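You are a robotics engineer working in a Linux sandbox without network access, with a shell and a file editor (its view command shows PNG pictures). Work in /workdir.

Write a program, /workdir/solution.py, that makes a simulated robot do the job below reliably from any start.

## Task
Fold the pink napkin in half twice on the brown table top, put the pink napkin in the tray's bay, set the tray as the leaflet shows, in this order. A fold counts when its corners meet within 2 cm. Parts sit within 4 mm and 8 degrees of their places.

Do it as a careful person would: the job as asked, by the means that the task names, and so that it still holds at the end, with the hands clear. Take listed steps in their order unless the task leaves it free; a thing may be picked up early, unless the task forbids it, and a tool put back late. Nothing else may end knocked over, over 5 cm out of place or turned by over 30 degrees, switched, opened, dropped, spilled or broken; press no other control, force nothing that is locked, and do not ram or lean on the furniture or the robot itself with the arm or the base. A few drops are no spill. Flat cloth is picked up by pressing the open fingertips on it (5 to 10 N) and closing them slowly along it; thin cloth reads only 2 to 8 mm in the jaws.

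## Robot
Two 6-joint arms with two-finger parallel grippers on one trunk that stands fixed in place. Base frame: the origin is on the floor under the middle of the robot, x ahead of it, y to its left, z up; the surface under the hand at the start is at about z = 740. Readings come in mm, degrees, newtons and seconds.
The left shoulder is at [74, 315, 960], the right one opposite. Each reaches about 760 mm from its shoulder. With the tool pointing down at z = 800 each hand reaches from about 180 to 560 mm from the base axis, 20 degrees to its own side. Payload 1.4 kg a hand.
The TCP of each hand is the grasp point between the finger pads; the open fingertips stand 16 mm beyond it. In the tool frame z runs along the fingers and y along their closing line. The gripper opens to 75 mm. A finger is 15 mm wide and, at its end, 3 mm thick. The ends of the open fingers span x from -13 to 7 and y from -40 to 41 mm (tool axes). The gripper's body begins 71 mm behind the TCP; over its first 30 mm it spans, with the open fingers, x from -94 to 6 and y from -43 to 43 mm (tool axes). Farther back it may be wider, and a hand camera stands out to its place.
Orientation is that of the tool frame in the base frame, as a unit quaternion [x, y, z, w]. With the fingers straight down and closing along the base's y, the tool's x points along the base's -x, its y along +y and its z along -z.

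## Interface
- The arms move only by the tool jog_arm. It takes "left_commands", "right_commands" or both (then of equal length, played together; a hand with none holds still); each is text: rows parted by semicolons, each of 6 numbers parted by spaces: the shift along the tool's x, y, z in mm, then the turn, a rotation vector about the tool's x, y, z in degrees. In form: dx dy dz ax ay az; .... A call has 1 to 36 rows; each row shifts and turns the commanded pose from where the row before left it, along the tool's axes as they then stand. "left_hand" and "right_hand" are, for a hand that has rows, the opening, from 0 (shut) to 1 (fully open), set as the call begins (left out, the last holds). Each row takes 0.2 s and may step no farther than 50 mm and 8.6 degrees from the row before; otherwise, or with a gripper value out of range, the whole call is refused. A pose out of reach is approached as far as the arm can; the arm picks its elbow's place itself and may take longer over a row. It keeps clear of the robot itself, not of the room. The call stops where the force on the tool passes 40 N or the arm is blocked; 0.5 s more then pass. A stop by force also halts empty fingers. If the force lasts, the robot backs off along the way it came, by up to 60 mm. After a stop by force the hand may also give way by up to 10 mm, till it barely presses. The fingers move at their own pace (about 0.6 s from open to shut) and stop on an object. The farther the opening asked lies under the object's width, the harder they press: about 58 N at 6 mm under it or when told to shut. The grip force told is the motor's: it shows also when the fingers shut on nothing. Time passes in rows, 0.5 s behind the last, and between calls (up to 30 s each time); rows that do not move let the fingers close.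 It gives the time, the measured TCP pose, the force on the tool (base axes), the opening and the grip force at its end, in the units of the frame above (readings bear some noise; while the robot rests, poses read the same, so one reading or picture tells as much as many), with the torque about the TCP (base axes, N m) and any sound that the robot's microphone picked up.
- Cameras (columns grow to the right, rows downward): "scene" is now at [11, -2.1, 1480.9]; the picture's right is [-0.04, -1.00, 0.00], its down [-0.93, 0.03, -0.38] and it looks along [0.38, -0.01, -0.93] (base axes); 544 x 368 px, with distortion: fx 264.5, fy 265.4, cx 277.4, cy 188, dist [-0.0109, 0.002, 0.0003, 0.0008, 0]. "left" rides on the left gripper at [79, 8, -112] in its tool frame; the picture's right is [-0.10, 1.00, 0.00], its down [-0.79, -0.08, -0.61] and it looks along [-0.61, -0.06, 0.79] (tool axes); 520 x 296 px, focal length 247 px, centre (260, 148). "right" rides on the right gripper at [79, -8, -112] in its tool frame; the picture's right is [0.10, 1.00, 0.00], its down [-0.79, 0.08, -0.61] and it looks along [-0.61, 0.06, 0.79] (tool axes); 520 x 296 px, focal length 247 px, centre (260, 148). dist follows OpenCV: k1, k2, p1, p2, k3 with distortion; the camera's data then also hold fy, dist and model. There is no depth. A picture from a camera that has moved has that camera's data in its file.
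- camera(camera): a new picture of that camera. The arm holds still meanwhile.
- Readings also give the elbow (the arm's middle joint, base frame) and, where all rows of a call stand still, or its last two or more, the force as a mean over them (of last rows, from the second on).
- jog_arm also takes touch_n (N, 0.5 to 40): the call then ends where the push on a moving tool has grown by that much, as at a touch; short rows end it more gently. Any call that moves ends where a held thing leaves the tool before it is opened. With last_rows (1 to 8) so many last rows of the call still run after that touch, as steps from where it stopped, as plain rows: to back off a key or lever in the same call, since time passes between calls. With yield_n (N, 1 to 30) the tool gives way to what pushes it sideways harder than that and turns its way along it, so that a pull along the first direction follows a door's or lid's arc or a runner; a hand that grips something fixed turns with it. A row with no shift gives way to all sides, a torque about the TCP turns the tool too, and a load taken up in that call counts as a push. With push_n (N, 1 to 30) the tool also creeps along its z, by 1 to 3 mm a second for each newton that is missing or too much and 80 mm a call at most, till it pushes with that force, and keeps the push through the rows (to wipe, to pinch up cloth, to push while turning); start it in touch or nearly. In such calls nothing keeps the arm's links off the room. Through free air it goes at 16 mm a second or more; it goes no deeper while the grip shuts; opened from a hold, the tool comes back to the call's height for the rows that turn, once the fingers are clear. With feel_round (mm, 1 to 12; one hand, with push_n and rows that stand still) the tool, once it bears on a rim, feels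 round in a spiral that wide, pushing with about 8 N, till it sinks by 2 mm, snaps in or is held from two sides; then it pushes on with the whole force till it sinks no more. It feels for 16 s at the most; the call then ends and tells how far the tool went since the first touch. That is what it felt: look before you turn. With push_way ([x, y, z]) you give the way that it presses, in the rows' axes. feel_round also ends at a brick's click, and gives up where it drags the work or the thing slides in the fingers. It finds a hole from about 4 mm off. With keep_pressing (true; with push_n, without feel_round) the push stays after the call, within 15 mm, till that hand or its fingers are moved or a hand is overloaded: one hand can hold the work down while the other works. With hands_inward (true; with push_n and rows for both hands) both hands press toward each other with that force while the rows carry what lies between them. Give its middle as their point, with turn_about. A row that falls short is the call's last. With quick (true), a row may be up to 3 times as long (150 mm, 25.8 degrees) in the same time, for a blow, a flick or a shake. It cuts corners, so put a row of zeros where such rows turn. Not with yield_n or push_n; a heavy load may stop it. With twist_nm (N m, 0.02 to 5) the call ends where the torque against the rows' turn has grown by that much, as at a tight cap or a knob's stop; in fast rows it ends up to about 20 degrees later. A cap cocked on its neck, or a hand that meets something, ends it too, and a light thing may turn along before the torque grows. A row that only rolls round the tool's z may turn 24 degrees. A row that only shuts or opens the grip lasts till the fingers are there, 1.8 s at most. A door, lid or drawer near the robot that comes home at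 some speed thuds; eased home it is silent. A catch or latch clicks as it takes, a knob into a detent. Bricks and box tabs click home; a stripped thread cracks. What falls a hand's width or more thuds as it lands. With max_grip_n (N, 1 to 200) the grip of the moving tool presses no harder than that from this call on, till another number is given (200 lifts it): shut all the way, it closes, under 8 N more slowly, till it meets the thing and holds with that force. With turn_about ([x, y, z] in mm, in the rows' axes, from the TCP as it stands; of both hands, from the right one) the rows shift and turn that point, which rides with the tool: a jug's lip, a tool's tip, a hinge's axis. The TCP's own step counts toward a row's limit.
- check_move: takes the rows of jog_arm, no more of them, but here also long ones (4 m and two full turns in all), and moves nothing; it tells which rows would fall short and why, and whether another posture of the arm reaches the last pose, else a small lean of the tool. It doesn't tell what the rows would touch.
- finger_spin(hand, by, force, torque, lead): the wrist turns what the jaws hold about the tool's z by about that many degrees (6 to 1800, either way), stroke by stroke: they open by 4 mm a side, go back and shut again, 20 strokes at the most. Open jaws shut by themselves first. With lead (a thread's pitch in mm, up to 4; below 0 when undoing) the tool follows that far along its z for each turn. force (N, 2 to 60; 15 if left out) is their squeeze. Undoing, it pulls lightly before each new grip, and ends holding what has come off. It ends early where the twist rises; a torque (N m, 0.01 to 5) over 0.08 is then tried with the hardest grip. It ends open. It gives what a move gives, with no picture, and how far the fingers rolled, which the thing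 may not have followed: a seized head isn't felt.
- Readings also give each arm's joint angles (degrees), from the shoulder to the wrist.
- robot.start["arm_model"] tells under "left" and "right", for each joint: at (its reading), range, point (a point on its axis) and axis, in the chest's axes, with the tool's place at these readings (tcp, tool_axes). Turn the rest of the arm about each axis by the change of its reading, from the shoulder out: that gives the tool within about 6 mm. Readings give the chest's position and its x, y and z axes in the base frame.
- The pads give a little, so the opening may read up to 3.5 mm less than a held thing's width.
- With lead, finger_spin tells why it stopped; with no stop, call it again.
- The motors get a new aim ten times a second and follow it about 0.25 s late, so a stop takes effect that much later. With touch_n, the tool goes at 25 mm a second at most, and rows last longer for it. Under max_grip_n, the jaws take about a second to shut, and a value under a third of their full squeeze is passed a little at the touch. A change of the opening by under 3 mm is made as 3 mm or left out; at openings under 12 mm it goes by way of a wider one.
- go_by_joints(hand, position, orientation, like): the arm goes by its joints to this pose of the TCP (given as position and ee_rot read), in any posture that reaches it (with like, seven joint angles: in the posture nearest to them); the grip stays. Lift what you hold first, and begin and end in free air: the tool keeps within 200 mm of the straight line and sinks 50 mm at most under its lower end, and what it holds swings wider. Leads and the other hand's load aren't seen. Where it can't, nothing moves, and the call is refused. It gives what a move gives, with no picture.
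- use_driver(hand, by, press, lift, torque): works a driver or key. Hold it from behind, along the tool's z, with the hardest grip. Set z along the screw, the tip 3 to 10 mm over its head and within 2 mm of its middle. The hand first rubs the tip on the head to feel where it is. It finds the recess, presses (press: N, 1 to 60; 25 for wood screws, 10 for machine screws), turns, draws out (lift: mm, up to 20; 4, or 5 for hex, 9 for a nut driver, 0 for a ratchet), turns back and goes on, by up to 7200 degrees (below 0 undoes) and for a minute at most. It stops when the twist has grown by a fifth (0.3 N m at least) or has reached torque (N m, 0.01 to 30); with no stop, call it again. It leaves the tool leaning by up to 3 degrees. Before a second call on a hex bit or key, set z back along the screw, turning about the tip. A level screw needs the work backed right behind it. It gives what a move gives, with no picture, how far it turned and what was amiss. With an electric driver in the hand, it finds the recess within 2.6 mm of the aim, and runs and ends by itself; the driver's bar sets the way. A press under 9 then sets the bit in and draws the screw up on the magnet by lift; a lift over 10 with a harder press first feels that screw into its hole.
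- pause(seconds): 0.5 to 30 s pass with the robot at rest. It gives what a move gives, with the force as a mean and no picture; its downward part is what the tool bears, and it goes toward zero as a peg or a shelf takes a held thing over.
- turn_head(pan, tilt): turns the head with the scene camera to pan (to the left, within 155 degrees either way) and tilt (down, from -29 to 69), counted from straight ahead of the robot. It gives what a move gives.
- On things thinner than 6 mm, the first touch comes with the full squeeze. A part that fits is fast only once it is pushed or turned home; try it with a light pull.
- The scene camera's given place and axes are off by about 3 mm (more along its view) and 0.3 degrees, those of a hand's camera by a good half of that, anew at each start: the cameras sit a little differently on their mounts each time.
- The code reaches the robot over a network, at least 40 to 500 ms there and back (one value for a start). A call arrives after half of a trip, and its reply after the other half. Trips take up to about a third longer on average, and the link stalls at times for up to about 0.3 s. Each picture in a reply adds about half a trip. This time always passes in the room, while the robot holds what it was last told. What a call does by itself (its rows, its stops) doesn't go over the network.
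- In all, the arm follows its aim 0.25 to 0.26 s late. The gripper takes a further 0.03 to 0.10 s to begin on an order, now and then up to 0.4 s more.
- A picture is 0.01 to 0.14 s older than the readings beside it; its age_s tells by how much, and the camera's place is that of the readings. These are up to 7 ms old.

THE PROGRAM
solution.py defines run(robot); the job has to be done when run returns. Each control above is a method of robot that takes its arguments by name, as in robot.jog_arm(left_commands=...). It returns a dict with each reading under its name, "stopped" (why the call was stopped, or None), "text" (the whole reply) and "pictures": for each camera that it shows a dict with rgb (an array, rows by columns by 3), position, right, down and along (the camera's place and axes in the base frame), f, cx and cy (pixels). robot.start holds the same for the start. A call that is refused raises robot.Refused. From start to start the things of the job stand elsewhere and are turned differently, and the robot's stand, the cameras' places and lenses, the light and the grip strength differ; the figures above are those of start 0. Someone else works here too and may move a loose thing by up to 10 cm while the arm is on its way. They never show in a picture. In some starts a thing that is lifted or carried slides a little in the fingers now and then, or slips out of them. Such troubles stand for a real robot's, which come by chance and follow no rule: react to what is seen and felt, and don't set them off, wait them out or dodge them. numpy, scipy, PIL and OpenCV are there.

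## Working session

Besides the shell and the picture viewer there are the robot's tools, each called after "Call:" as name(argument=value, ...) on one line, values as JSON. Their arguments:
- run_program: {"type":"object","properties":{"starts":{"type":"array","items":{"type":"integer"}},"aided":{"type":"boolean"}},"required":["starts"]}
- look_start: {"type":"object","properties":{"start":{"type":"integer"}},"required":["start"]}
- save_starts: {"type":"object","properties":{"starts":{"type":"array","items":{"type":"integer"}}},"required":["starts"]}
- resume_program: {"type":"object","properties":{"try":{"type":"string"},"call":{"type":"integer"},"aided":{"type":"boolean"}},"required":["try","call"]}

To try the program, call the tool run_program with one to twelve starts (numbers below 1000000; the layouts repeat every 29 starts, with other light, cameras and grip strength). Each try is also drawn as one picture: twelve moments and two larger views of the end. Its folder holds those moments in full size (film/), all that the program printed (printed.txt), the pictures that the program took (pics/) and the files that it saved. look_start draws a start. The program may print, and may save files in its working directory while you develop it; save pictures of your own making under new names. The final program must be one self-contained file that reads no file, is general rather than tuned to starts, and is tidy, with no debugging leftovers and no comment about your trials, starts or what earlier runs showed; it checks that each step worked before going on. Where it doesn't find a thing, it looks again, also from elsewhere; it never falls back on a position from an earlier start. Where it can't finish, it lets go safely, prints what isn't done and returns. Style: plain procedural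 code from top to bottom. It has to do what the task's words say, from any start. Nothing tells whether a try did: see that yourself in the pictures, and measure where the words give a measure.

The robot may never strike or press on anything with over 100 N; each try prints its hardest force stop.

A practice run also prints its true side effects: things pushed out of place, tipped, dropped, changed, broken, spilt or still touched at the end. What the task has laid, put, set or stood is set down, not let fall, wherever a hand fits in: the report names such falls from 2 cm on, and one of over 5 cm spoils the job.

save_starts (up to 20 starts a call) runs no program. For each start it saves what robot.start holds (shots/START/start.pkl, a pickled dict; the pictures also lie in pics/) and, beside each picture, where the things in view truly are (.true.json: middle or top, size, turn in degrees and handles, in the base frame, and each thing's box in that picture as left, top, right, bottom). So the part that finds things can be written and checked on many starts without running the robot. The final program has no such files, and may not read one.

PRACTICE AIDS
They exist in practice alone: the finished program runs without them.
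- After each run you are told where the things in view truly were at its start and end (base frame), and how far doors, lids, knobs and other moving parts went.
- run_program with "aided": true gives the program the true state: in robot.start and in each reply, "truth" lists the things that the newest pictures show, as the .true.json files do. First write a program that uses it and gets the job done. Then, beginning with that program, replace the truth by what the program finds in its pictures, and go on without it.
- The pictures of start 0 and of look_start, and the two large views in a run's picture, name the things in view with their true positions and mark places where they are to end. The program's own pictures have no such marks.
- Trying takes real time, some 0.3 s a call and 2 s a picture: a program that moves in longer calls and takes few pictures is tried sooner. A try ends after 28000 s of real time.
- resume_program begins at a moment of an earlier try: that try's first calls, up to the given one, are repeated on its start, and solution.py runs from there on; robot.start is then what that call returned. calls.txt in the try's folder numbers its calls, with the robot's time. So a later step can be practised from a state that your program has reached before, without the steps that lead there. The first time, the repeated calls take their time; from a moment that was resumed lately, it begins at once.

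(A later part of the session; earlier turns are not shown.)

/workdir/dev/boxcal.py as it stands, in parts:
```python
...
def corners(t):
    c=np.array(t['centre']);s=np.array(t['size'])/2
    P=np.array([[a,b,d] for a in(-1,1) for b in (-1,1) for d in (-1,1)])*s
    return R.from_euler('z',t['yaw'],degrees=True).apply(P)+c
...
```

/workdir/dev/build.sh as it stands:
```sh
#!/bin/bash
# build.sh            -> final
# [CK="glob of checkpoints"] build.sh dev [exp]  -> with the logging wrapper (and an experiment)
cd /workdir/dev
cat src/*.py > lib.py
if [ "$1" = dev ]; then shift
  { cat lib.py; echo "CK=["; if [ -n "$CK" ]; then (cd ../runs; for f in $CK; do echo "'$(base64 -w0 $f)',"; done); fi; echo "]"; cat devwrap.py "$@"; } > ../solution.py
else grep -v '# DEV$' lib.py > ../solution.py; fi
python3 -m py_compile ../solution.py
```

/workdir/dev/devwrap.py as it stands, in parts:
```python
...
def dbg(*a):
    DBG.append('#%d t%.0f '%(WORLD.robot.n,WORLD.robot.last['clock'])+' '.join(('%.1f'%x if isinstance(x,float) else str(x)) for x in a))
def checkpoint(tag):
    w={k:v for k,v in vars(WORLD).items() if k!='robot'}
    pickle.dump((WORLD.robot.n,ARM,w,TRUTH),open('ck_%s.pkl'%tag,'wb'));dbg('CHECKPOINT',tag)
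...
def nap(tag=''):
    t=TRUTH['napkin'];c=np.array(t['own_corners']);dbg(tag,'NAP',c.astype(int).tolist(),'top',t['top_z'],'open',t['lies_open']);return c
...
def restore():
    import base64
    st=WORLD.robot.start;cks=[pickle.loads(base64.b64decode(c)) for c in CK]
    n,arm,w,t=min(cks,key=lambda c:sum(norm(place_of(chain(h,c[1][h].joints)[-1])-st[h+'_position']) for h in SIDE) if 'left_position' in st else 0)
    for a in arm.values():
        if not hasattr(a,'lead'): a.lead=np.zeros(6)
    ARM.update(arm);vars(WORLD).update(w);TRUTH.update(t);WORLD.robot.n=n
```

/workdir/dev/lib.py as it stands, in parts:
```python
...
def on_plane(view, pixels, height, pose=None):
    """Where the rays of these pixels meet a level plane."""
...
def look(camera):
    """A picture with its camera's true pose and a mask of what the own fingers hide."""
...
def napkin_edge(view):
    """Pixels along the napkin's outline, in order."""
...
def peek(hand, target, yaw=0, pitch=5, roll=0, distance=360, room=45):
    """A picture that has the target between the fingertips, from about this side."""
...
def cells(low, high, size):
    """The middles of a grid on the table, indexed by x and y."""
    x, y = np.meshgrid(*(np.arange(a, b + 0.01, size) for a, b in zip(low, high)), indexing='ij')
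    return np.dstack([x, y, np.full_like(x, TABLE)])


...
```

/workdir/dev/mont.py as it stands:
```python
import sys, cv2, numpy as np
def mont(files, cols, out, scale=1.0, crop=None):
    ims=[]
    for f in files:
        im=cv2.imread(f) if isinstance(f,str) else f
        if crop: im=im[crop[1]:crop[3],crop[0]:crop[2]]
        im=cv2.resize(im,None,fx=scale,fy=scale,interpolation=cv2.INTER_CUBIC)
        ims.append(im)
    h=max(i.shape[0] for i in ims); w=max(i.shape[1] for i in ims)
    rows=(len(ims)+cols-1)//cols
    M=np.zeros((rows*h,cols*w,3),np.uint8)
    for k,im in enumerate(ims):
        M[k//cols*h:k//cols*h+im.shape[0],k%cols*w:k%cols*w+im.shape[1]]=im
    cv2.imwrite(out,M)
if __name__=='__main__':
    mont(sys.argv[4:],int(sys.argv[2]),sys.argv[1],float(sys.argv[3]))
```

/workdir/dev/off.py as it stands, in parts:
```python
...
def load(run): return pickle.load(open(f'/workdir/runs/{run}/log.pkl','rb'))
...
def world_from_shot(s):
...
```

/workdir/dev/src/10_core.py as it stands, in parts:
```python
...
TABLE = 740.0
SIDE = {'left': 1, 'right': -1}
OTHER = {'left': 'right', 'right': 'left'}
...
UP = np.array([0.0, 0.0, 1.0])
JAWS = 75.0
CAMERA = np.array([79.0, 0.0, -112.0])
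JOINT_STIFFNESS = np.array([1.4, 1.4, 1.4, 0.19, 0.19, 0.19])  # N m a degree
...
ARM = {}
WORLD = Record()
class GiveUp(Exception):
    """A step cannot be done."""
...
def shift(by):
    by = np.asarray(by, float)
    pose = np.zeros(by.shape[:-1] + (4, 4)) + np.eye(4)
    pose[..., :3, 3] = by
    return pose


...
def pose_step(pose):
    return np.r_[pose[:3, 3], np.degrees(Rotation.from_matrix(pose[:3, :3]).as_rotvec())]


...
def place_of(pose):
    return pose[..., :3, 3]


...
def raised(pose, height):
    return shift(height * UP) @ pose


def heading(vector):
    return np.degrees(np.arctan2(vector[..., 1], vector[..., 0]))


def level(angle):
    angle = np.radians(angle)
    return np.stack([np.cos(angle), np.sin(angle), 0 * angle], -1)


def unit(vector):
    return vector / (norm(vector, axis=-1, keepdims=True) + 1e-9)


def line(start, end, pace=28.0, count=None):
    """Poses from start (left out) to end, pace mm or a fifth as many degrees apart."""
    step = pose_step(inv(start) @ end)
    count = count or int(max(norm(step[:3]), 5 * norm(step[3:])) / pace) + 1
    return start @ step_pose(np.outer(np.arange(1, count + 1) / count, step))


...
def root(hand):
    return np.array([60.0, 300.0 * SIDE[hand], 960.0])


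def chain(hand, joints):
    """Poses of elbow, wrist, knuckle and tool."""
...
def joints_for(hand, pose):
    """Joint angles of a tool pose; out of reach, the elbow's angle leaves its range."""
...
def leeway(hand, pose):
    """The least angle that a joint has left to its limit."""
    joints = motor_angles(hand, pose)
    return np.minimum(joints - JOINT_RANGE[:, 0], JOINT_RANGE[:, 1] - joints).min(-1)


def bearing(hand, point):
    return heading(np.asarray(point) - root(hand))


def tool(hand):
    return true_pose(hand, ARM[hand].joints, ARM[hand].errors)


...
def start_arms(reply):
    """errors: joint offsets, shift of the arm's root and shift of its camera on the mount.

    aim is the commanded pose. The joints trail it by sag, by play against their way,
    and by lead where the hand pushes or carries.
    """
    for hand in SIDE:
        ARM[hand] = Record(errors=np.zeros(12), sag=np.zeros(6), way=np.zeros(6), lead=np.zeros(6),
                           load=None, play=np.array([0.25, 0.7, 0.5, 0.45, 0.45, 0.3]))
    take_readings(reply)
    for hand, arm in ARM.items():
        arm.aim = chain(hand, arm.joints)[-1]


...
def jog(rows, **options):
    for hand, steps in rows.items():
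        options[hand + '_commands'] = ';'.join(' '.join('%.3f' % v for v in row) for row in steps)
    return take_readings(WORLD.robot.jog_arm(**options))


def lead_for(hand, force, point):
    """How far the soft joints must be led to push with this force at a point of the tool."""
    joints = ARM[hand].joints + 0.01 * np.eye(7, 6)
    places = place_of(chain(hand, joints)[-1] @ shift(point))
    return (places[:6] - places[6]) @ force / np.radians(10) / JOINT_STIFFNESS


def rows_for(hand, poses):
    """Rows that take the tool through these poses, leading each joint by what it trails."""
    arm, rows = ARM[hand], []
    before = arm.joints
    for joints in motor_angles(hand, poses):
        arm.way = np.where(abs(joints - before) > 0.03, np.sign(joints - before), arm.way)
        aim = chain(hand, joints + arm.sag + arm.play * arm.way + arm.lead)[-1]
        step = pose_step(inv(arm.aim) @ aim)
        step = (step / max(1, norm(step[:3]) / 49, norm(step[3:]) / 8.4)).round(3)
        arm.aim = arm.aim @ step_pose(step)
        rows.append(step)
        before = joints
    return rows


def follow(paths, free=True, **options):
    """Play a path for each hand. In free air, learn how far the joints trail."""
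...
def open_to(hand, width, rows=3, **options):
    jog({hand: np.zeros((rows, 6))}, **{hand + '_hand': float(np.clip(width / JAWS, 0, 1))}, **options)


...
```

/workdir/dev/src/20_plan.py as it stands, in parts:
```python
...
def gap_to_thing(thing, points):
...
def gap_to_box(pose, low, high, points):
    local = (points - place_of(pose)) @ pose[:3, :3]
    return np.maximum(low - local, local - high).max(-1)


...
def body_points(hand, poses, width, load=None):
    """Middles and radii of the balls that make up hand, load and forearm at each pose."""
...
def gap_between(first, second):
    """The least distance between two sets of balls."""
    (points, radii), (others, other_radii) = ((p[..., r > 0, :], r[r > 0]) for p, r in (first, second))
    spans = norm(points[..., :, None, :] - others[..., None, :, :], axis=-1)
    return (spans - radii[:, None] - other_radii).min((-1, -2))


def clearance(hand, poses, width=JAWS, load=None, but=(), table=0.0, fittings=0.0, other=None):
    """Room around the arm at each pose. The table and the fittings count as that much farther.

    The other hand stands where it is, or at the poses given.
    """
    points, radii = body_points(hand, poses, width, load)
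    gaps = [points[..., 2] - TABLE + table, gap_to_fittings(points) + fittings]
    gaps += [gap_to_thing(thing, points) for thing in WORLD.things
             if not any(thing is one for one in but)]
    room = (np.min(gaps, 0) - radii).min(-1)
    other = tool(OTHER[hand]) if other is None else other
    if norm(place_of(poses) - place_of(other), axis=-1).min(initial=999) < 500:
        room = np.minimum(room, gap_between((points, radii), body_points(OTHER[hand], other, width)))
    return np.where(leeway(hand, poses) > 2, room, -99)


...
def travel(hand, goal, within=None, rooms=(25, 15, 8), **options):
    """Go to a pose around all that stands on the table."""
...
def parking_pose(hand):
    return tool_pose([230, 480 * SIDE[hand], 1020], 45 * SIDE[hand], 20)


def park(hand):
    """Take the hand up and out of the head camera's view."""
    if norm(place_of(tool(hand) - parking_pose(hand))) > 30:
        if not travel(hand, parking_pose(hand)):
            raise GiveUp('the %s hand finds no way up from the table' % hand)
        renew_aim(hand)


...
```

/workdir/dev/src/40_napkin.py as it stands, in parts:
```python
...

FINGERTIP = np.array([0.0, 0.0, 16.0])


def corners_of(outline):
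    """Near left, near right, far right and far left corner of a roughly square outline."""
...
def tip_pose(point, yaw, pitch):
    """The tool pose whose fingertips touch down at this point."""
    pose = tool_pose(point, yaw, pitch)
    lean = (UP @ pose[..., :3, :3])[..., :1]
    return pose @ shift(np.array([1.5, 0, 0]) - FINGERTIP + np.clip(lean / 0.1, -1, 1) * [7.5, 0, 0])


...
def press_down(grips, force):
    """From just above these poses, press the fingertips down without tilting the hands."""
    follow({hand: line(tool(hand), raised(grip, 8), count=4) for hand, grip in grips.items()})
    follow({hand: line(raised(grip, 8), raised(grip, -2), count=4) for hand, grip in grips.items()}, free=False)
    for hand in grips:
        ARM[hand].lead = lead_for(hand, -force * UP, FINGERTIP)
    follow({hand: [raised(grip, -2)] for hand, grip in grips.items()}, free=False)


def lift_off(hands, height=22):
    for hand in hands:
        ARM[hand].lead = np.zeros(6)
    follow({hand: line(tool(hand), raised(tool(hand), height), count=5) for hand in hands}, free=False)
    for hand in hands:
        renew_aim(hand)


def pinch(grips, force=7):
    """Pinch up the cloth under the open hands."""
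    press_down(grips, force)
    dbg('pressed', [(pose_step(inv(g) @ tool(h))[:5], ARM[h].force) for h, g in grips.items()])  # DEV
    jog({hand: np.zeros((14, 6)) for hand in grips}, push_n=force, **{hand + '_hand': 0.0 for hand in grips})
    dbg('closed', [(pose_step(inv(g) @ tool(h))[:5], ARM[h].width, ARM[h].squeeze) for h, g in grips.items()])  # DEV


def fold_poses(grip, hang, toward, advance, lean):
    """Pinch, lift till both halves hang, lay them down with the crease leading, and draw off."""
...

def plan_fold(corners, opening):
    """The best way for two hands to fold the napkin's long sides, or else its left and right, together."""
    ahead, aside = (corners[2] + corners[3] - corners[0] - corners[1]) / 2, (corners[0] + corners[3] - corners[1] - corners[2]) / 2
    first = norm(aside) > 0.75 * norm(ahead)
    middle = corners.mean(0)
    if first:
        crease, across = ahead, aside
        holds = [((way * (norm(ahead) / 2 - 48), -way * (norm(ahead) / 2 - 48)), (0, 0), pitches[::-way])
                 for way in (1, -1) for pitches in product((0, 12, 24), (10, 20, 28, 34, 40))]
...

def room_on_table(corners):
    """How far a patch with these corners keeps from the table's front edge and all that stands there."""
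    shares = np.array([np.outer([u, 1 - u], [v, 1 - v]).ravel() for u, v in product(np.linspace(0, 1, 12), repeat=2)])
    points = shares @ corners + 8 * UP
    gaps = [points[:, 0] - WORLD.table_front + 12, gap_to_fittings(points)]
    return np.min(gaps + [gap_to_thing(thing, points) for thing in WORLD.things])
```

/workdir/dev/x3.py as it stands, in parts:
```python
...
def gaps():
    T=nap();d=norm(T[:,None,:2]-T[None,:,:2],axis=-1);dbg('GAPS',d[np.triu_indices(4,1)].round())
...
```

```bash
cd /workdir/dev; python3 - <<'E'
s=open('src/40_napkin.py').read()
old=s[s.index("def plan_fold"):s.index("def room_on_table")]
new='''def axes_of(corners):
    """The napkin's middle, and its extent away from the robot and to the left."""
    return corners.mean(0), [-0.5, -0.5, 0.5, 0.5] @ corners, [0.5, -0.5, -0.5, 0.5] @ corners


def plan_fold(corners, opening, landing_x):
    """The best way for the two hands to fold near and far edge together."""
    middle, ahead, aside = axes_of(corners)
    hang, toward, plans = (norm(ahead) - opening) / 2, -unit(ahead), []
    wide = norm(aside) > 240
    holds = product((40, 55), (40,), (0, 10, 20), (10, 20)) if wide else ((25, 25, p, p) for p in (30, 35))
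    for (*insets, left, right), x, lean in product(holds, range(-120, 61, 30), (30, 15)):
        advance = middle[0] - (landing_x + x) + norm(ahead) / 4 - opening / 2
        keys = {hand: fold_poses(tip_pose(middle + side * (aside / 2 - inset * unit(aside)), heading(ahead) - 90 * side, pitch), hang, toward, advance, lean)
                for (hand, side), inset, pitch in zip(SIDE.items(), insets, (left, right))}
        landing = middle + np.array([(advance + reach) * toward + side * aside / 2 for side in (1, -1) for reach in (opening / 2, -hang - 10)])
        slack = min(leeway(hand, keys[hand]).min() for hand in SIDE)
        if slack > 3 and room_on_table(landing) > 0:
            cost = 0.3 * (left + right) + sum(insets) - 0.6 * lean + 0.15 * abs(x) - 1.5 * min(slack, 12)
            plans.append((cost, keys, np.r_[insets, left, right, x, lean, slack]))
    best = -99
    for cost, keys, info in sorted(plans, key=lambda plan: plan[0]):
        paths = {hand: np.concatenate([line(a, b, count=4) for a, b in zip(poses, poses[1:])]) for hand, poses in keys.items()}
        room = min(clearance(hand, paths[hand], 12, table=14, other=paths[OTHER[hand]]).min() for hand in SIDE)
        best = max(best, room)
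        if room > 12:
            dbg('fold plan', info, 'room', room)  # DEV
            return keys
    dbg('no plan', len(plans), best)  # DEV
    return None


'''
s=s.replace(old,new)
open('src/40_napkin.py','w').write(s)
E
./build.sh dev; cat > t.py <<'E'
from off import *
for s in range(29):
    c=world_from_shot(s);c[:,2]=741;t=time.time()
    c=c[[np.argmax((c-c.mean(0))@level(a)) for a in (135,-135,-45,45)]]
    WORLD.things=[x for x in WORLD.things if not (x.kind=='rose' and gap_to_thing(x,c.mean(0)+cells((-165,-165),(165,165),10).reshape(-1,3)-[0,0,740]).min()<15)]
    print(s,c.mean(0)[:2],'front',WORLD.table_front,end=' ')
    xs=WORLD.table_front+175
    k=plan_fold(c,40,xs)
    if k is None and c[:,0].mean()>xs:
        c[:,0]+=xs-c[:,0].mean();print('     DRAG',end=' ');k=plan_fold(c,40,xs)
    y=c[:,1].mean()-40
    c2=np.array([[xs-162,y+81,741],[xs-162,y-81,741],[xs+162,y-81,741],[xs+162,y+81,741]])
    print('                                        second',c2.mean(0)[:2],'%.1fs'%(time.time()-t),end=' ')
    plan_fold(c2,40,WORLD.tray[0,3]-35)
E
python3 t.py
```

```text
0 [420.8 107.5] front 220.0 fold plan [40.  40.   0.  10.  30.  30.  17.2] room 15.7
                                        second [395.   67.5] 0.3s fold plan [25.  25.  30.  30.   0.  15.  16.7] room 19.8
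1 [386.5  -3.2] front 170.0 no plan 140 -5.2
     DRAG no plan 142 -8.4
                                        second [345.  -43.2] 4.0s fold plan [25.  25.  30.  30.  60.  15.  21.8] room 17.6
2 [454.  -43.5] front 270.0 fold plan [40.  40.   0.  10.   0.  30.  26.2] room 17.5
                                        second [445.  -83.5] 0.3s fold plan [25.  25.  30.  30.   0.  30.  12.5] room 17.9
3 [370.8  57.5] front 170.0 fold plan [40.  40.   0.  10.  60.  30.  21.8] room 14.3
                                        second [345.   17.5] 0.3s fold plan [25.  25.  30.  30.  60.  15.  25.7] room 19.8
4 [550.8  -5.2] front 320.0 fold plan [40.  40.  10.  10.   0.  30.   6.1] room 17.6
                                        second [495.  -45.2] 0.3s fold plan [25.  25.  30.  30.   0.  30.  27.3] room 17.9
5 [386.8 -51.2] front 220.0 fold plan [40.  40.   0.  10.  30.  30.  21.2] room 12.2
                                        second [395.  -91.2] 0.3s fold plan [25. 25. 30. 30.  0. 15. 14.] room 19.4
6 [561.8  48.8] front 320.0 no plan 0 -99
     DRAG no plan 96 6.1
                                        second [495.    8.8] 1.6s fold plan [25.  25.  30.  30.   0.  30.  32.5] room 17.9
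7 [501.5 106.2] front 270.0 no plan 78 -7.1
     DRAG fold plan [40.  40.   0.  10.   0.  30.  21.8] room 15.4
                                        second [445.   66.2] 1.4s no plan 18 10.3
8 [525.8  -6.2] front 320.0 fold plan [40.  40.   0.  10.   0.  30.  18.1] room 17.5
                                        second [495.  -46.2] 0.3s fold plan [25.  25.  30.  30.   0.  30.  27.2] room 17.9
9 [470.8 -92.5] front 270.0 fold plan [40.  40.   0.  10.   0.  30.  19.8] room 17.5
                                        second [ 445.  -132.5] 0.2s fold plan [25.  25.  30.  30.  30.  30.  14.8] room 17.9
10 [470.8 -92.5] front 270.0 fold plan [40.  40.   0.  10.   0.  30.  19.8] room 17.5
                                        second [ 445.  -132.5] 0.4s fold plan [25.  25.  30.  30.  30.  30.  14.8] room 17.9
11 [420.8  57.5] front 220.0 fold plan [40.  40.   0.  10.   0.  15.  30.7] room 13.9
                                        second [395.   17.5] 0.6s fold plan [25. 25. 30. 30.  0. 15. 24.] room 19.3
12 [526.8 -60.2] front 320.0 fold plan [ 40.   40.   10.   10.  -60.   30.   13.1] room 16.5
                                        second [ 495.  -100.2] 0.5s fold plan [25.  25.  30.  30.   0.  30.  21.5] room 17.9
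13 [439.8 -35.2] front 270.0 fold plan [40.  40.   0.  10.   0.  30.  27.7] room 17.5
                                        second [445.  -75.2] 0.4s no plan 17 -2.1
14 [520.8 -92.5] front 320.0 no plan 28 2.5
     DRAG fold plan [40.  40.  10.  10.   0.  30.  18.5] room 17.6
                                        second [ 495.  -132.5] 0.7s fold plan [25.  25.  30.  30.   0.  30.  18.7] room 17.9
15 [356.8   8.8] front 170.0 no plan 140 9.5
     DRAG no plan 142 9.7
                                        second [345.  -31.2] 4.0s fold plan [25.  25.  30.  30.  60.  15.  23.5] room 19.8
16 [520.8   7.5] front 320.0 fold plan [ 40.   40.    0.   20.  -90.   30.   21.5] room 14.8
                                        second [495.  -32.5] 0.6s fold plan [25. 25. 30. 30.  0. 30. 29.] room 17.9
17 [420.8 -92.5] front 220.0 fold plan [40.  40.   0.  10.  60.  30.  21.6] room 14.6
                                        second [ 395.  -132.5] 0.3s fold plan [25.  25.  30.  30.   0.  15.  10.9] room 19.8
18 [499.8  -0.5] front 320.0 fold plan [40.  40.   0.  10.   0.  30.  30.3] room 15.4
                                        second [495.  -40.5] 0.3s fold plan [25.  25.  30.  30.   0.  30.  27.9] room 17.9
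19 [ 394.8 -106.2] front 220.0 no plan 84 8.7
                                        second [ 395.  -146.2] 1.3s fold plan [25.  25.  30.  30.   0.  15.  10.4] room 19.8
20 [502.5  50.2] front 270.0 fold plan [40.  40.   0.  10.   0.  30.  30.9] room 15.6
                                        second [445.   10.2] 0.3s fold plan [25.  25.  30.  30.   0.  30.  23.4] room 17.9
21 [528.8  -5.5] front 320.0 fold plan [40.  40.   0.  10.   0.  30.  18.2] room 17.5
                                        second [495.  -45.5] 0.3s fold plan [25.  25.  30.  30.   0.  30.  27.3] room 17.9
22 [520.8 107.5] front 320.0 fold plan [40. 40.  0. 20.  0. 30. 20.] room 17.5
                                        second [495.   67.5] 0.2s fold plan [25.  25.  30.  30.   0.  30.  24.6] room 17.9
23 [420.8 -92.5] front 220.0 fold plan [ 40.   40.    0.   10.  -30.   15.   17.4] room 13.8
                                        second [ 395.  -132.5] 0.4s no plan 11 3.8
24 [527.8 -45.2] front 270.0 fold plan [40. 40. 10. 10.  0. 30. 18.] room 17.6
                                        second [445.  -85.2] 0.2s fold plan [25.  25.  30.  30.   0.  30.  12.3] room 17.9
25 [420.8   7.5] front 220.0 fold plan [ 40.   40.    0.   20.  -30.   15.   25.3] room 12.9
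                                        second [395.  -32.5] 0.7s fold plan [25.  25.  30.  30.   0.  15.  21.6] room 19.8
26 [468.8 -51.2] front 220.0 fold plan [55.  40.   0.  20.  30.  30.  15.5] room 17.5
                                        second [395.  -91.2] 1.0s fold plan [25. 25. 30. 30.  0. 15. 14.] room 19.8
27 [370.8 -42.5] front 170.0 fold plan [40.  40.   0.  10.  60.  30.  19.6] room 14.0
                                        second [345.  -82.5] 0.3s fold plan [25.  25.  30.  30.  60.  15.  16.9] room 19.8
28 [520.8  57.5] front 320.0 fold plan [40.  40.   0.  10.   0.  30.  20.1] room 17.5
                                        second [495.   17.5] 0.3s fold plan [25.  25.  30.  30.   0.  30.  31.2] room 17.9
```

```bash
cd /workdir/dev; python3 - <<'E'
s=open('src/10_core.py').read()
old=s[s.index("def lead_for"):s.index("def rows_for")]
s=s.replace(old,'''def lead_for(hand, joints, force):
    """How far the soft joints must be led for the fingertips to push with this force."""
    places = place_of(chain(hand, joints + 0.01 * np.eye(7, 6))[-1] @ shift(FINGERTIP))
    return (places[:6] - places[6]) @ force / np.radians(10) / JOINT_STIFFNESS


''')
s=s.replace("""        aim = chain(hand, joints + arm.sag + arm.play * arm.way + arm.lead)[-1]
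        step = pose_step(inv(arm.aim) @ aim)
""","""        lead = arm.sag + arm.play * arm.way + lead_for(hand, joints, arm.push)
        step = pose_step(inv(arm.aim) @ chain(hand, joints + lead)[-1])
""")
s=s.replace("lead=np.zeros(6)","push=np.zeros(3)").replace("""by sag, by play against their way,
    and by lead where the hand pushes or carries.""","""by sag, and by play against their way.
    push is the force that the hand is to exert.""")
s=s.replace("CAMERA = np","FINGERTIP = np.array([0.0, 0.0, 16.0])\nCAMERA = np")
open('src/10_core.py','w').write(s)
s=open('src/40_napkin.py').read()
s=s.replace("FINGERTIP = np.array([0.0, 0.0, 16.0])\n\n\n","")
s=s.replace("ARM[hand].lead = lead_for(hand, -force * UP, FINGERTIP)","ARM[hand].push = -force * UP").replace("ARM[hand].lead = np.zeros(6)","ARM[hand].push = np.zeros(3)")
open('src/40_napkin.py','w').write(s)
s=open('devwrap.py').read()
s=s.replace("if not hasattr(a,'lead'): a.lead=np.zeros(6)","if not hasattr(a,'push'): a.push=np.zeros(3)")
s+='''def gaps(tag=''):
    T=nap(tag);d=norm(T[:,None,:2]-T[None,:,:2],axis=-1);dbg('GAPS',d[np.triu_indices(4,1)].round())
'''
open('devwrap.py','w').write(s)
E
cat > x6.py <<'E'

def seen():
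    C=corners_of(on_plane(*(lambda v:(v,napkin_edge(v)))(look('scene')),TABLE+2));dbg('seen',C[:,:2].round().tolist());C[:,2]=TABLE+1;return C
def approach(G,w):
    for h,g in G.items():
        open_to(h,w)
        if not travel(h,raised(g,28),within=2): raise GiveUp('no way')
def fold(C,w,x):
    K=plan_fold(C,w,x)
    G={h:k[0] for h,k in K.items()};approach(G,w);pinch(G);lift_off(G);nap('pinched')
    for h in G: look(h)
    if min(ARM[h].width for h in G)<.8: raise GiveUp('pinch')
    follow({h:np.concatenate([line(tool(h),k[1],count=12),line(k[1],k[2],count=10)]) for h,k in K.items()});nap('hang');look('left')
    follow({h:line(k[2],k[3],count=20) for h,k in K.items()});nap('laid');look('left')
    jog({h:np.zeros((3,6)) for h in G},**{h+'_hand':16/JAWS for h in G})
    follow({h:np.concatenate([line(k[3],k[4],count=6),line(k[4],k[5],count=4)]) for h,k in K.items()})
    for h in G: look(h)
    for h in G: park(h)
    gaps('folded')
def slide(h,a,b,w=75,force=6):
    approach({h:a},w);press_down({h:a},force)
    follow({h:raised(line(a,b,12),-2)},free=False);lift_off([h]);look(h);park(h);gaps('slid')
def body(robot):
    restore()
    xs=WORLD.table_front+175
    fold(seen(),40,xs);checkpoint('fold1')
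    m,ahead,aside=axes_of(seen());h='right' if m[1]<0 else 'left'
    b=bearing(h,m);to=np.array([xs,m[1]-20,m[2]])
    p=[p for p in range(0,41,5) if min(leeway(h,tip_pose(q,b+y,p)) for y in (-45,45) for q in (m,to))>8][0];dbg('pitch',p)
    slide(h,tip_pose(m,b-45,p),tip_pose(to,b+45-heading(ahead),p));checkpoint('turned')
    fold(seen(),40,WORLD.tray[0,3]-35);checkpoint('fold2');m,_,_=axes_of(seen())
    peek('right',m,0,5,0,260,30);park('right')
E
CK="014*/ck_cal.pkl" ./build.sh dev x6.py
```

```text
(no output)
```

Call:
resume_program(try="014_start2", call=41, aided=true)

```text
start 2: the program ran to its end; ended at 210 s after 62 calls; force stops 0; side effects: toast napkin is still touched; picture: runs/019_start2/film.png
truly, at the start (base frame, mm): pink napkin middle [458.0, -47.0, 740.0], its own corners [[290.0, 119.0, 741.0], [295.0, -205.0, 741.0], [618.0, -205.0, 742.0], [613.0, 117.0, 741.0]], 100% lying open; brown table top top [640.0, -50.0, 740.0], turned -90.0 degrees; tray's bay top [415.0, -375.0, 748.0], turned -90.0 degrees; toasting flute middle [422.0, 195.0, 799.0], turned 22.0 degrees; copper bottle sleeve middle [312.0, 185.0, 762.0], turned -170.0 degrees; slim vase middle [331.0, 293.0, 782.0], turned 145.0 degrees; toasting flute middle [482.0, 460.0, 799.0], turned -135.0 degrees; small sparkling wine bottle middle [583.0, 229.0, 832.0], turned 134.0 degrees; silk rose middle [473.0, 407.0, 749.0], turned -99.0 degrees; rose block middle [460.0, 335.0, 761.0], turned -90.0 degrees; oak toast tray middle [450.0, -375.0, 754.0], turned -90.0 degrees
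truly, at the end (base frame, mm): pink napkin middle [373.0, -66.0, 742.0], its own corners [[248.0, 70.0, 735.0], [534.0, -45.0, 741.0], [525.0, -55.0, 743.0], [272.0, 59.0, 742.0]], 47% lying open; brown table top top [640.0, -50.0, 740.0], turned -90.0 degrees; tray's bay top [415.0, -375.0, 748.0], turned -90.0 degrees; toasting flute middle [422.0, 195.0, 799.0], turned 22.0 degrees; copper bottle sleeve middle [312.0, 185.0, 762.0], turned -170.0 degrees; slim vase middle [331.0, 293.0, 782.0], turned 145.0 degrees; toasting flute middle [482.0, 460.0, 799.0], turned -135.0 degrees; small sparkling wine bottle middle [583.0, 229.0, 832.0], turned 134.0 degrees; oak toast tray middle [450.0, -375.0, 754.0], turned -90.0 degrees; leaflet middle [853.0, -99.0, 873.0], turned -98.0 degrees; rose block middle [460.0, 335.0, 761.0], turned -90.0 degrees
Traceback (most recent call last):
  File "solution.py", line 886, in run
    try: (globals().get('body') or _run)(WORLD.robot)
         ~~~~~~~~~~~~~~~~~~~~~~~~~~~~~~~^^^^^^^^^^^^^
  File "solution.py", line 948, in body
    fold(seen(),40,WORLD.tray[0,3]-35);checkpoint('fold2');m,_,_=axes_of(seen())
    ~~~~^^^^^^^^^^^^^^^^^^^^^^^^^^^^^^
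  File "solution.py", line 929, in fold
    if min(ARM[h].width for h in G)<.8: raise GiveUp('pinch')
                                        ^^^^^^^^^^^^^^^^^^^^^
<run_path>.GiveUp: pinch
```

```bash
cd /workdir/runs; cat 019*/dbg.txt; cd ../dev;  python3 mont.py m.png 4 .75 $(ls ../runs/019_start2/pics/*.png | tail -18)
```

```text
#42 t83 seen [[299.0, 117.0], [301.0, -202.0], [619.0, -206.0], [619.0, 112.0]]
#42 t83 fold plan [40. 40.  0. 10. 60. 30. 21.] room 12.7
#50 t104 pressed [(array([-0.4, -1.3,  1.8,  0.3,  0. ]), array([0.7, 0.2, 5.6])), (array([ 0.1,  0.1,  2.4, -0. , -0.1]), array([1.3, 0.1, 8.9]))]
#51 t112 closed [(array([-2.1, -1.7,  2.4,  0.4, -0.2]), 2.0, 13.9), (array([-0.3,  1.9,  1.7, -0.5, -0.1]), 2.0, 13.3)]
#54 t116 pinched NAP [[314, 120, 741], [330, -204, 741], [576, -217, 743], [597, 105, 741]] top 788.0 open 0.9
#57 t121 hang NAP [[504, 117, 747], [499, -195, 756], [563, -212, 784], [530, 101, 754]] top 918.0 open 0.1
#59 t126 laid NAP [[508, 125, 741], [505, -199, 741], [487, -215, 742], [506, 107, 742]] top 773.0 open 0.5
#68 t143 folded NAP [[508, 125, 741], [504, -199, 741], [485, -215, 743], [506, 107, 742]] top 755.0 open 0.5
#68 t143 GAPS [324. 341.  18.  25. 306. 323.]
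#68 t143 CHECKPOINT fold1
#69 t143 seen [[358.0, 112.0], [351.0, -201.0], [503.0, -212.0], [511.0, 126.0]]
#69 t143 pitch 0
#84 t174 slid NAP [[246, 67, 723], [538, -49, 741], [544, -70, 742], [251, 54, 739]] top 758.0 open 0.5
#84 t174 GAPS [314. 328.  14.  22. 305. 318.]
#84 t174 CHECKPOINT turned
#85 t174 seen [[277.0, 49.0], [551.0, -214.0], [493.0, -193.0], [548.0, -51.0]]
#85 t174 fold plan [25.  25.  30.  30.  30.  30.  36.3] room 17.9
#97 t198 pressed [(array([ 1. , -0.5,  0.9,  0. ,  0.2]), array([-0.4,  0.3, 10.8])), (array([ 0.1, -1.1,  0.9, -0. , -0.1]), array([3.2, 0.1, 5.8]))]
#98 t206 closed [(array([ 1.4,  0.6,  0.9, -0.3,  0.1]), 2.2, 13.0), (array([ 0.6, 11.5,  1.7, -2.4, -0.1]), 0.0, 45.8)]
#101 t210 pinched NAP [[248, 70, 735], [534, -45, 741], [525, -55, 743], [272, 59, 742]] top 776.0 open 0.5
```

View /workdir/dev/m.png

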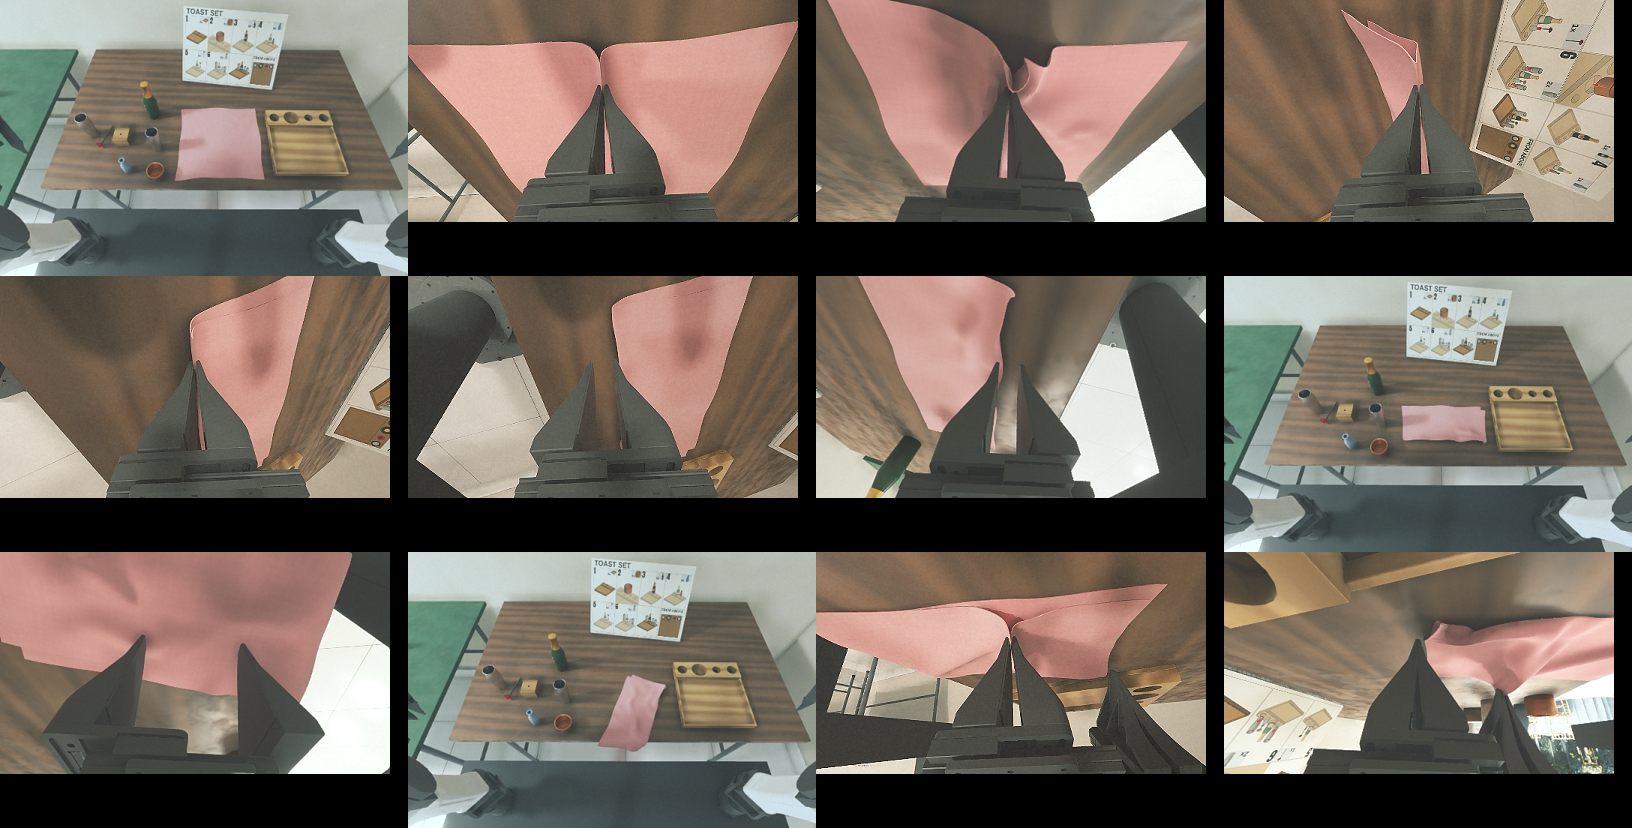

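```bash
cd /workdir/dev; cat > x7.py <<'E'

def C(): return np.array(TRUTH['napkin']['own_corners'])
def lens(c): return np.array([norm(c[0]-c[1]),norm(c[2]-c[3])])
def trial(h,y,inset,w,force,pitch,yaw=0):
    c=C();p=np.array([c[:,0].min()-inset,c[:,1].mean()+y,TABLE+1]);g=tip_pose(p,yaw,pitch)
    open_to(h,w)
    if not travel(h,raised(g,28),within=2): dbg('no way');return
    press_down({h:g},force);f=ARM[h].force[2]
    jog({h:np.zeros((14,6))},push_n=force,**{h+'_hand':0.0})
    dbg('y%d in%d w%d F%d(%.0f) p%d'%(y,inset,w,force,f,pitch),'width',ARM[h].width,ARM[h].squeeze,'bottom,top',lens(c)-lens(C()),'top',TRUTH['napkin']['top_z']-740,pose_step(inv(g)@tool(h))[:4]);look(h)
    jog({h:np.zeros((14,6))},push_n=force,**{h+'_hand':min(w+10,75)/JAWS})
    lift_off([h]);dbg('    after',lens(C()),TRUTH['napkin']['top_z']-740)
def body(robot):
    restore();WORLD.things=[t for t in WORLD.things];park('left');park('right')
    trial('right',-100,25,40,10,10)
    trial('right',0,25,75,10,15)
    trial('right',-50,25,75,18,15)
    trial('right',-110,25,60,3,10)
    trial('right',0,125,50,10,0)
E
CK="018*/ck_fold1.pkl" ./build.sh dev x7.py
```

```text
(no output)
```

Call:
resume_program(try="018_start23", call=70, aided=true)

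```text
start 23: the program ran to its end; ended at 164 s after 2 calls; force stops 0; side effects: none; picture: runs/020_start23/film.png
truly, at the start (base frame, mm): pink napkin middle [425.0, -96.0, 740.0], its own corners [[260.0, 74.0, 741.0], [258.0, -250.0, 741.0], [581.0, -259.0, 742.0], [584.0, 65.0, 741.0]], 100% lying open; brown table top top [590.0, -100.0, 740.0], turned -90.0 degrees; tray's bay top [365.0, -425.0, 748.0], turned -90.0 degrees; toasting flute middle [540.0, 262.0, 799.0], turned 11.0 degrees; copper bottle sleeve middle [321.0, 348.0, 762.0], turned -155.0 degrees; slim vase middle [250.0, 104.0, 782.0], turned -166.0 degrees; toasting flute middle [319.0, 106.0, 799.0], turned 24.0 degrees; small sparkling wine bottle middle [296.0, 235.0, 832.0], turned 138.0 degrees; silk rose middle [501.0, 148.0, 749.0], turned 45.0 degrees; oak toast tray middle [400.0, -425.0, 754.0], turned -90.0 degrees; rose block middle [410.0, 285.0, 761.0], turned -90.0 degrees
truly, at the end (base frame, mm): pink napkin middle [450.0, -84.0, 742.0], its own corners [[525.0, 83.0, 741.0], [532.0, -239.0, 741.0], [532.0, -241.0, 743.0], [518.0, 82.0, 742.0]], 53% lying open; brown table top top [590.0, -100.0, 740.0], turned -90.0 degrees; tray's bay top [365.0, -425.0, 748.0], turned -90.0 degrees; toasting flute middle [540.0, 262.0, 799.0], turned 11.0 degrees; slim vase middle [250.0, 104.0, 782.0], turned -166.0 degrees; toasting flute middle [293.0, 109.0, 801.0], turned 31.0 degrees; silk rose middle [501.0, 148.0, 749.0], turned 45.0 degrees; rose block middle [410.0, 285.0, 761.0], turned -90.0 degrees; oak toast tray middle [400.0, -425.0, 754.0], turned -90.0 degrees
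Traceback (most recent call last):
  File "solution.py", line 883, in run
    try: (globals().get('body') or _run)(WORLD.robot)
         ~~~~~~~~~~~~~~~~~~~~~~~~~~~~~~~^^^^^^^^^^^^^
  File "solution.py", line 928, in body
    restore();WORLD.things=[t for t in WORLD.things];park('left');park('right')
                                                     ~~~~^^^^^^^^
  File "solution.py", line 445, in park
    raise GiveUp('the %s hand finds no way up from the table' % hand)
<run_path>.GiveUp: the left hand finds no way up from the table
```

```bash
cd /workdir/runs; cat 020*/dbg.txt; cd ../dev;  python3 mont.py m.png 3 1 $(ls ../runs/020_start23/pics/*.png | tail -5)
```

```text
#71 t163 SHORT ["left hand out of reach, approached as far as the arm can: row 12 (row 12: the arm would meet the robot's body; short by 18.0 mm and 5.0 degrees)"]ls: cannot access '../runs/020_start23/pics/*.png': No such file or directory
Traceback (most recent call last):
  File "/workdir/dev/mont.py", line 16, in <module>
    mont(sys.argv[4:],int(sys.argv[2]),sys.argv[1],float(sys.argv[3]))
    ~~~~^^^^^^^^^^^^^^^^^^^^^^^^^^^^^^^^^^^^^^^^^^^^^^^^^^^^^^^^^^^^^^
  File "/workdir/dev/mont.py", line 9, in mont
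    h=max(i.shape[0] for i in ims); w=max(i.shape[1] for i in ims)
ValueError: max() iterable argument is empty
```

View /workdir/dev/m.png

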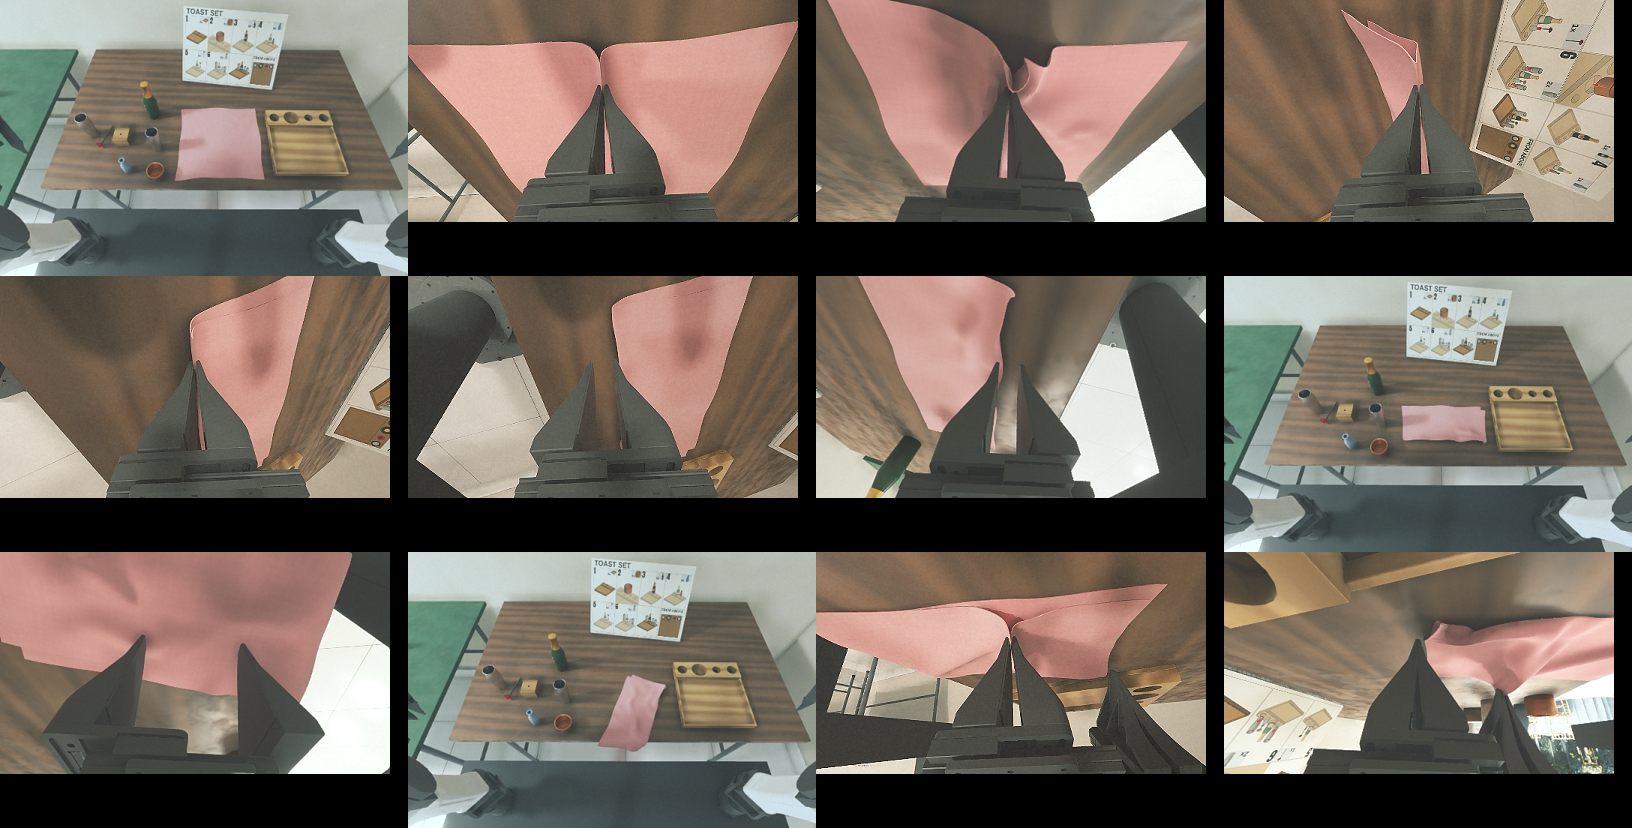

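```bash
cd /workdir/dev; cat > t2.py <<'E'
from off import *
import glob
Lg=load('020_start23');r=Lg[1][2];h='left'
pose=shift(r[h+'_position']);pose[:3,:3]=Rotation.from_quat(r[h+'_ee_rot']).as_matrix();q=joints_for(h,pose)
print(q,place_of(pose),pose[:3,:3].round(2))
p,rad=body_points(h,pose,18);el=place_of(chain(h,q)[0]);print('elbow',el)
d=norm(p[:,:2]-root(h)[:2],axis=1)-rad;i=d.argsort()[:4];print(np.c_[p[i],rad[i],d[i]])
d=gap_to_box(np.eye(4), [-200, -430, 850], [160, 430, 872], p)-rad;i=d.argsort()[:4];print(np.c_[p[i],rad[i],d[i]])
E
python3 t2.py
```

```text
[ 53.7 -15.5 140.6  43.4 129.2  13. ] [247.5 209.4 909.2] [[-0.7  0.4  0.6]
 [ 0.6  0.7  0.2]
 [-0.3  0.6 -0.8]]
elbow [  30.1  340.7 1214.4]
[[  71.9  283.9 1186.9   43.   -23. ]
 [ 113.6  227.1 1159.4   43.    47.5]
 [ 116.   256.9  978.8   11.    59.7]
 [ 107.9  242.4  967.7   11.    63.9]]
[[204.4 179.8 923.3   0.   51.3]
 [214.  187.2 917.5   0.   54. ]
 [213.6 171.2 927.7   0.   55.7]
 [196.4 175.4 931.3   0.   59.3]]
```

```bash
cd /workdir/dev; python3 - <<'E'
s=open('src/20_plan.py').read()
s=s.replace("""    other = tool(OTHER[hand]) if other is None else other
""","""    elbow = place_of(chain(hand, joints_for(hand, poses))[0])
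    upper_arm = root(hand) + np.array([[0, -60], [0, 0], [0.2, 0], [0.4, 0], [0.6, 0]]) @ np.stack([elbow - root(hand), 0 * elbow + UP], -2)
    room = np.minimum(room, gap_between((points[..., :-8, :], radii[:-8]), (upper_arm, np.full(5, 58))))
    other = tool(OTHER[hand]) if other is None else other
""")
open('src/20_plan.py','w').write(s)
E
CK="018*/ck_fold1.pkl" ./build.sh dev x7.py; python3 - <<'E'
import sys; sys.path.insert(0,'/workdir/dev')
from off import *
world_from_shot(2)
print([clearance(h,parking_pose(h)[None]) for h in SIDE], clearance('left',parking_pose('left')))
E
```

```text
[array([67.2]), array([67.2])] 67.19767383535518
```

Call:
resume_program(try="018_start23", call=70, aided=true)

```text
start 23: the program ran to its end; ended at 286 s after 60 calls; force stops 0; side effects: none; picture: runs/021_start23/film.png
truly, at the start (base frame, mm): pink napkin middle [425.0, -96.0, 740.0], its own corners [[260.0, 74.0, 741.0], [258.0, -250.0, 741.0], [581.0, -259.0, 742.0], [584.0, 65.0, 741.0]], 100% lying open; brown table top top [590.0, -100.0, 740.0], turned -90.0 degrees; tray's bay top [365.0, -425.0, 748.0], turned -90.0 degrees; toasting flute middle [540.0, 262.0, 799.0], turned 11.0 degrees; copper bottle sleeve middle [321.0, 348.0, 762.0], turned -155.0 degrees; slim vase middle [250.0, 104.0, 782.0], turned -166.0 degrees; toasting flute middle [319.0, 106.0, 799.0], turned 24.0 degrees; small sparkling wine bottle middle [296.0, 235.0, 832.0], turned 138.0 degrees; silk rose middle [501.0, 148.0, 749.0], turned 45.0 degrees; oak toast tray middle [400.0, -425.0, 754.0], turned -90.0 degrees; rose block middle [410.0, 285.0, 761.0], turned -90.0 degrees
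truly, at the end (base frame, mm): pink napkin middle [463.0, -105.0, 746.0], its own corners [[527.0, 43.0, 741.0], [561.0, -202.0, 741.0], [563.0, -204.0, 743.0], [543.0, 17.0, 741.0]], 43% lying open; brown table top top [590.0, -100.0, 740.0], turned -90.0 degrees; toasting flute middle [540.0, 262.0, 799.0], turned 11.0 degrees; copper bottle sleeve middle [321.0, 348.0, 762.0], turned -155.0 degrees; slim vase middle [250.0, 104.0, 782.0], turned -166.0 degrees; toasting flute middle [293.0, 109.0, 801.0], turned 31.0 degrees; small sparkling wine bottle middle [296.0, 235.0, 832.0], turned 138.0 degrees; silk rose middle [501.0, 148.0, 749.0], turned 45.0 degrees; leaflet middle [774.0, -108.0, 873.0], turned -87.0 degrees; oak toast tray middle [400.0, -425.0, 754.0], turned -90.0 degrees; rose block middle [410.0, 285.0, 761.0], turned -90.0 degrees
```

```bash
cd /workdir/runs; cat 021*/dbg.txt; cd ../dev;  python3 mont.py m.png 3 1 $(ls ../runs/021_start23/pics/*.png | tail -5)
```

```text
#80 t185 y-100 in25 w40 F10(11) p10 width 1.7 60.3 bottom,top [18.9 76.3] top 24.0 [ 0.3 -0.9  0.  -0.2]
#84 t192     after [308.1 276.1] 17.0
#90 t204 y0 in25 w75 F10(13) p15 width 2.8 36.1 bottom,top [62.9 70.4] top 33.0 [ 1.1  1.1 -0.9 -0.2]
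#94 t211     after [305.  268.8] 18.0
#101 t228 y-50 in25 w75 F18(19) p15 width 7.3 6.4 bottom,top [68.  69.4] top 42.0 [ 2.   2.8  1.5 -0.2]
#105 t235     after [274.1 239. ] 28.0
#111 t251 y-110 in25 w60 F3(9) p10 width 3.1 19.3 bottom,top [17.9 20.9] top 28.0 [-1.1 -0.3 -1.8  0.2]
#115 t257     after [246.  214.1] 34.0
#126 t279 y0 in125 w50 F10(14) p0 width 2.2 10.9 bottom,top [-3.5  6.1] top 35.0 [ 0.4  0.7 -0.7  0.1]
#130 t286     after [247.3 221.9] 32.0
```

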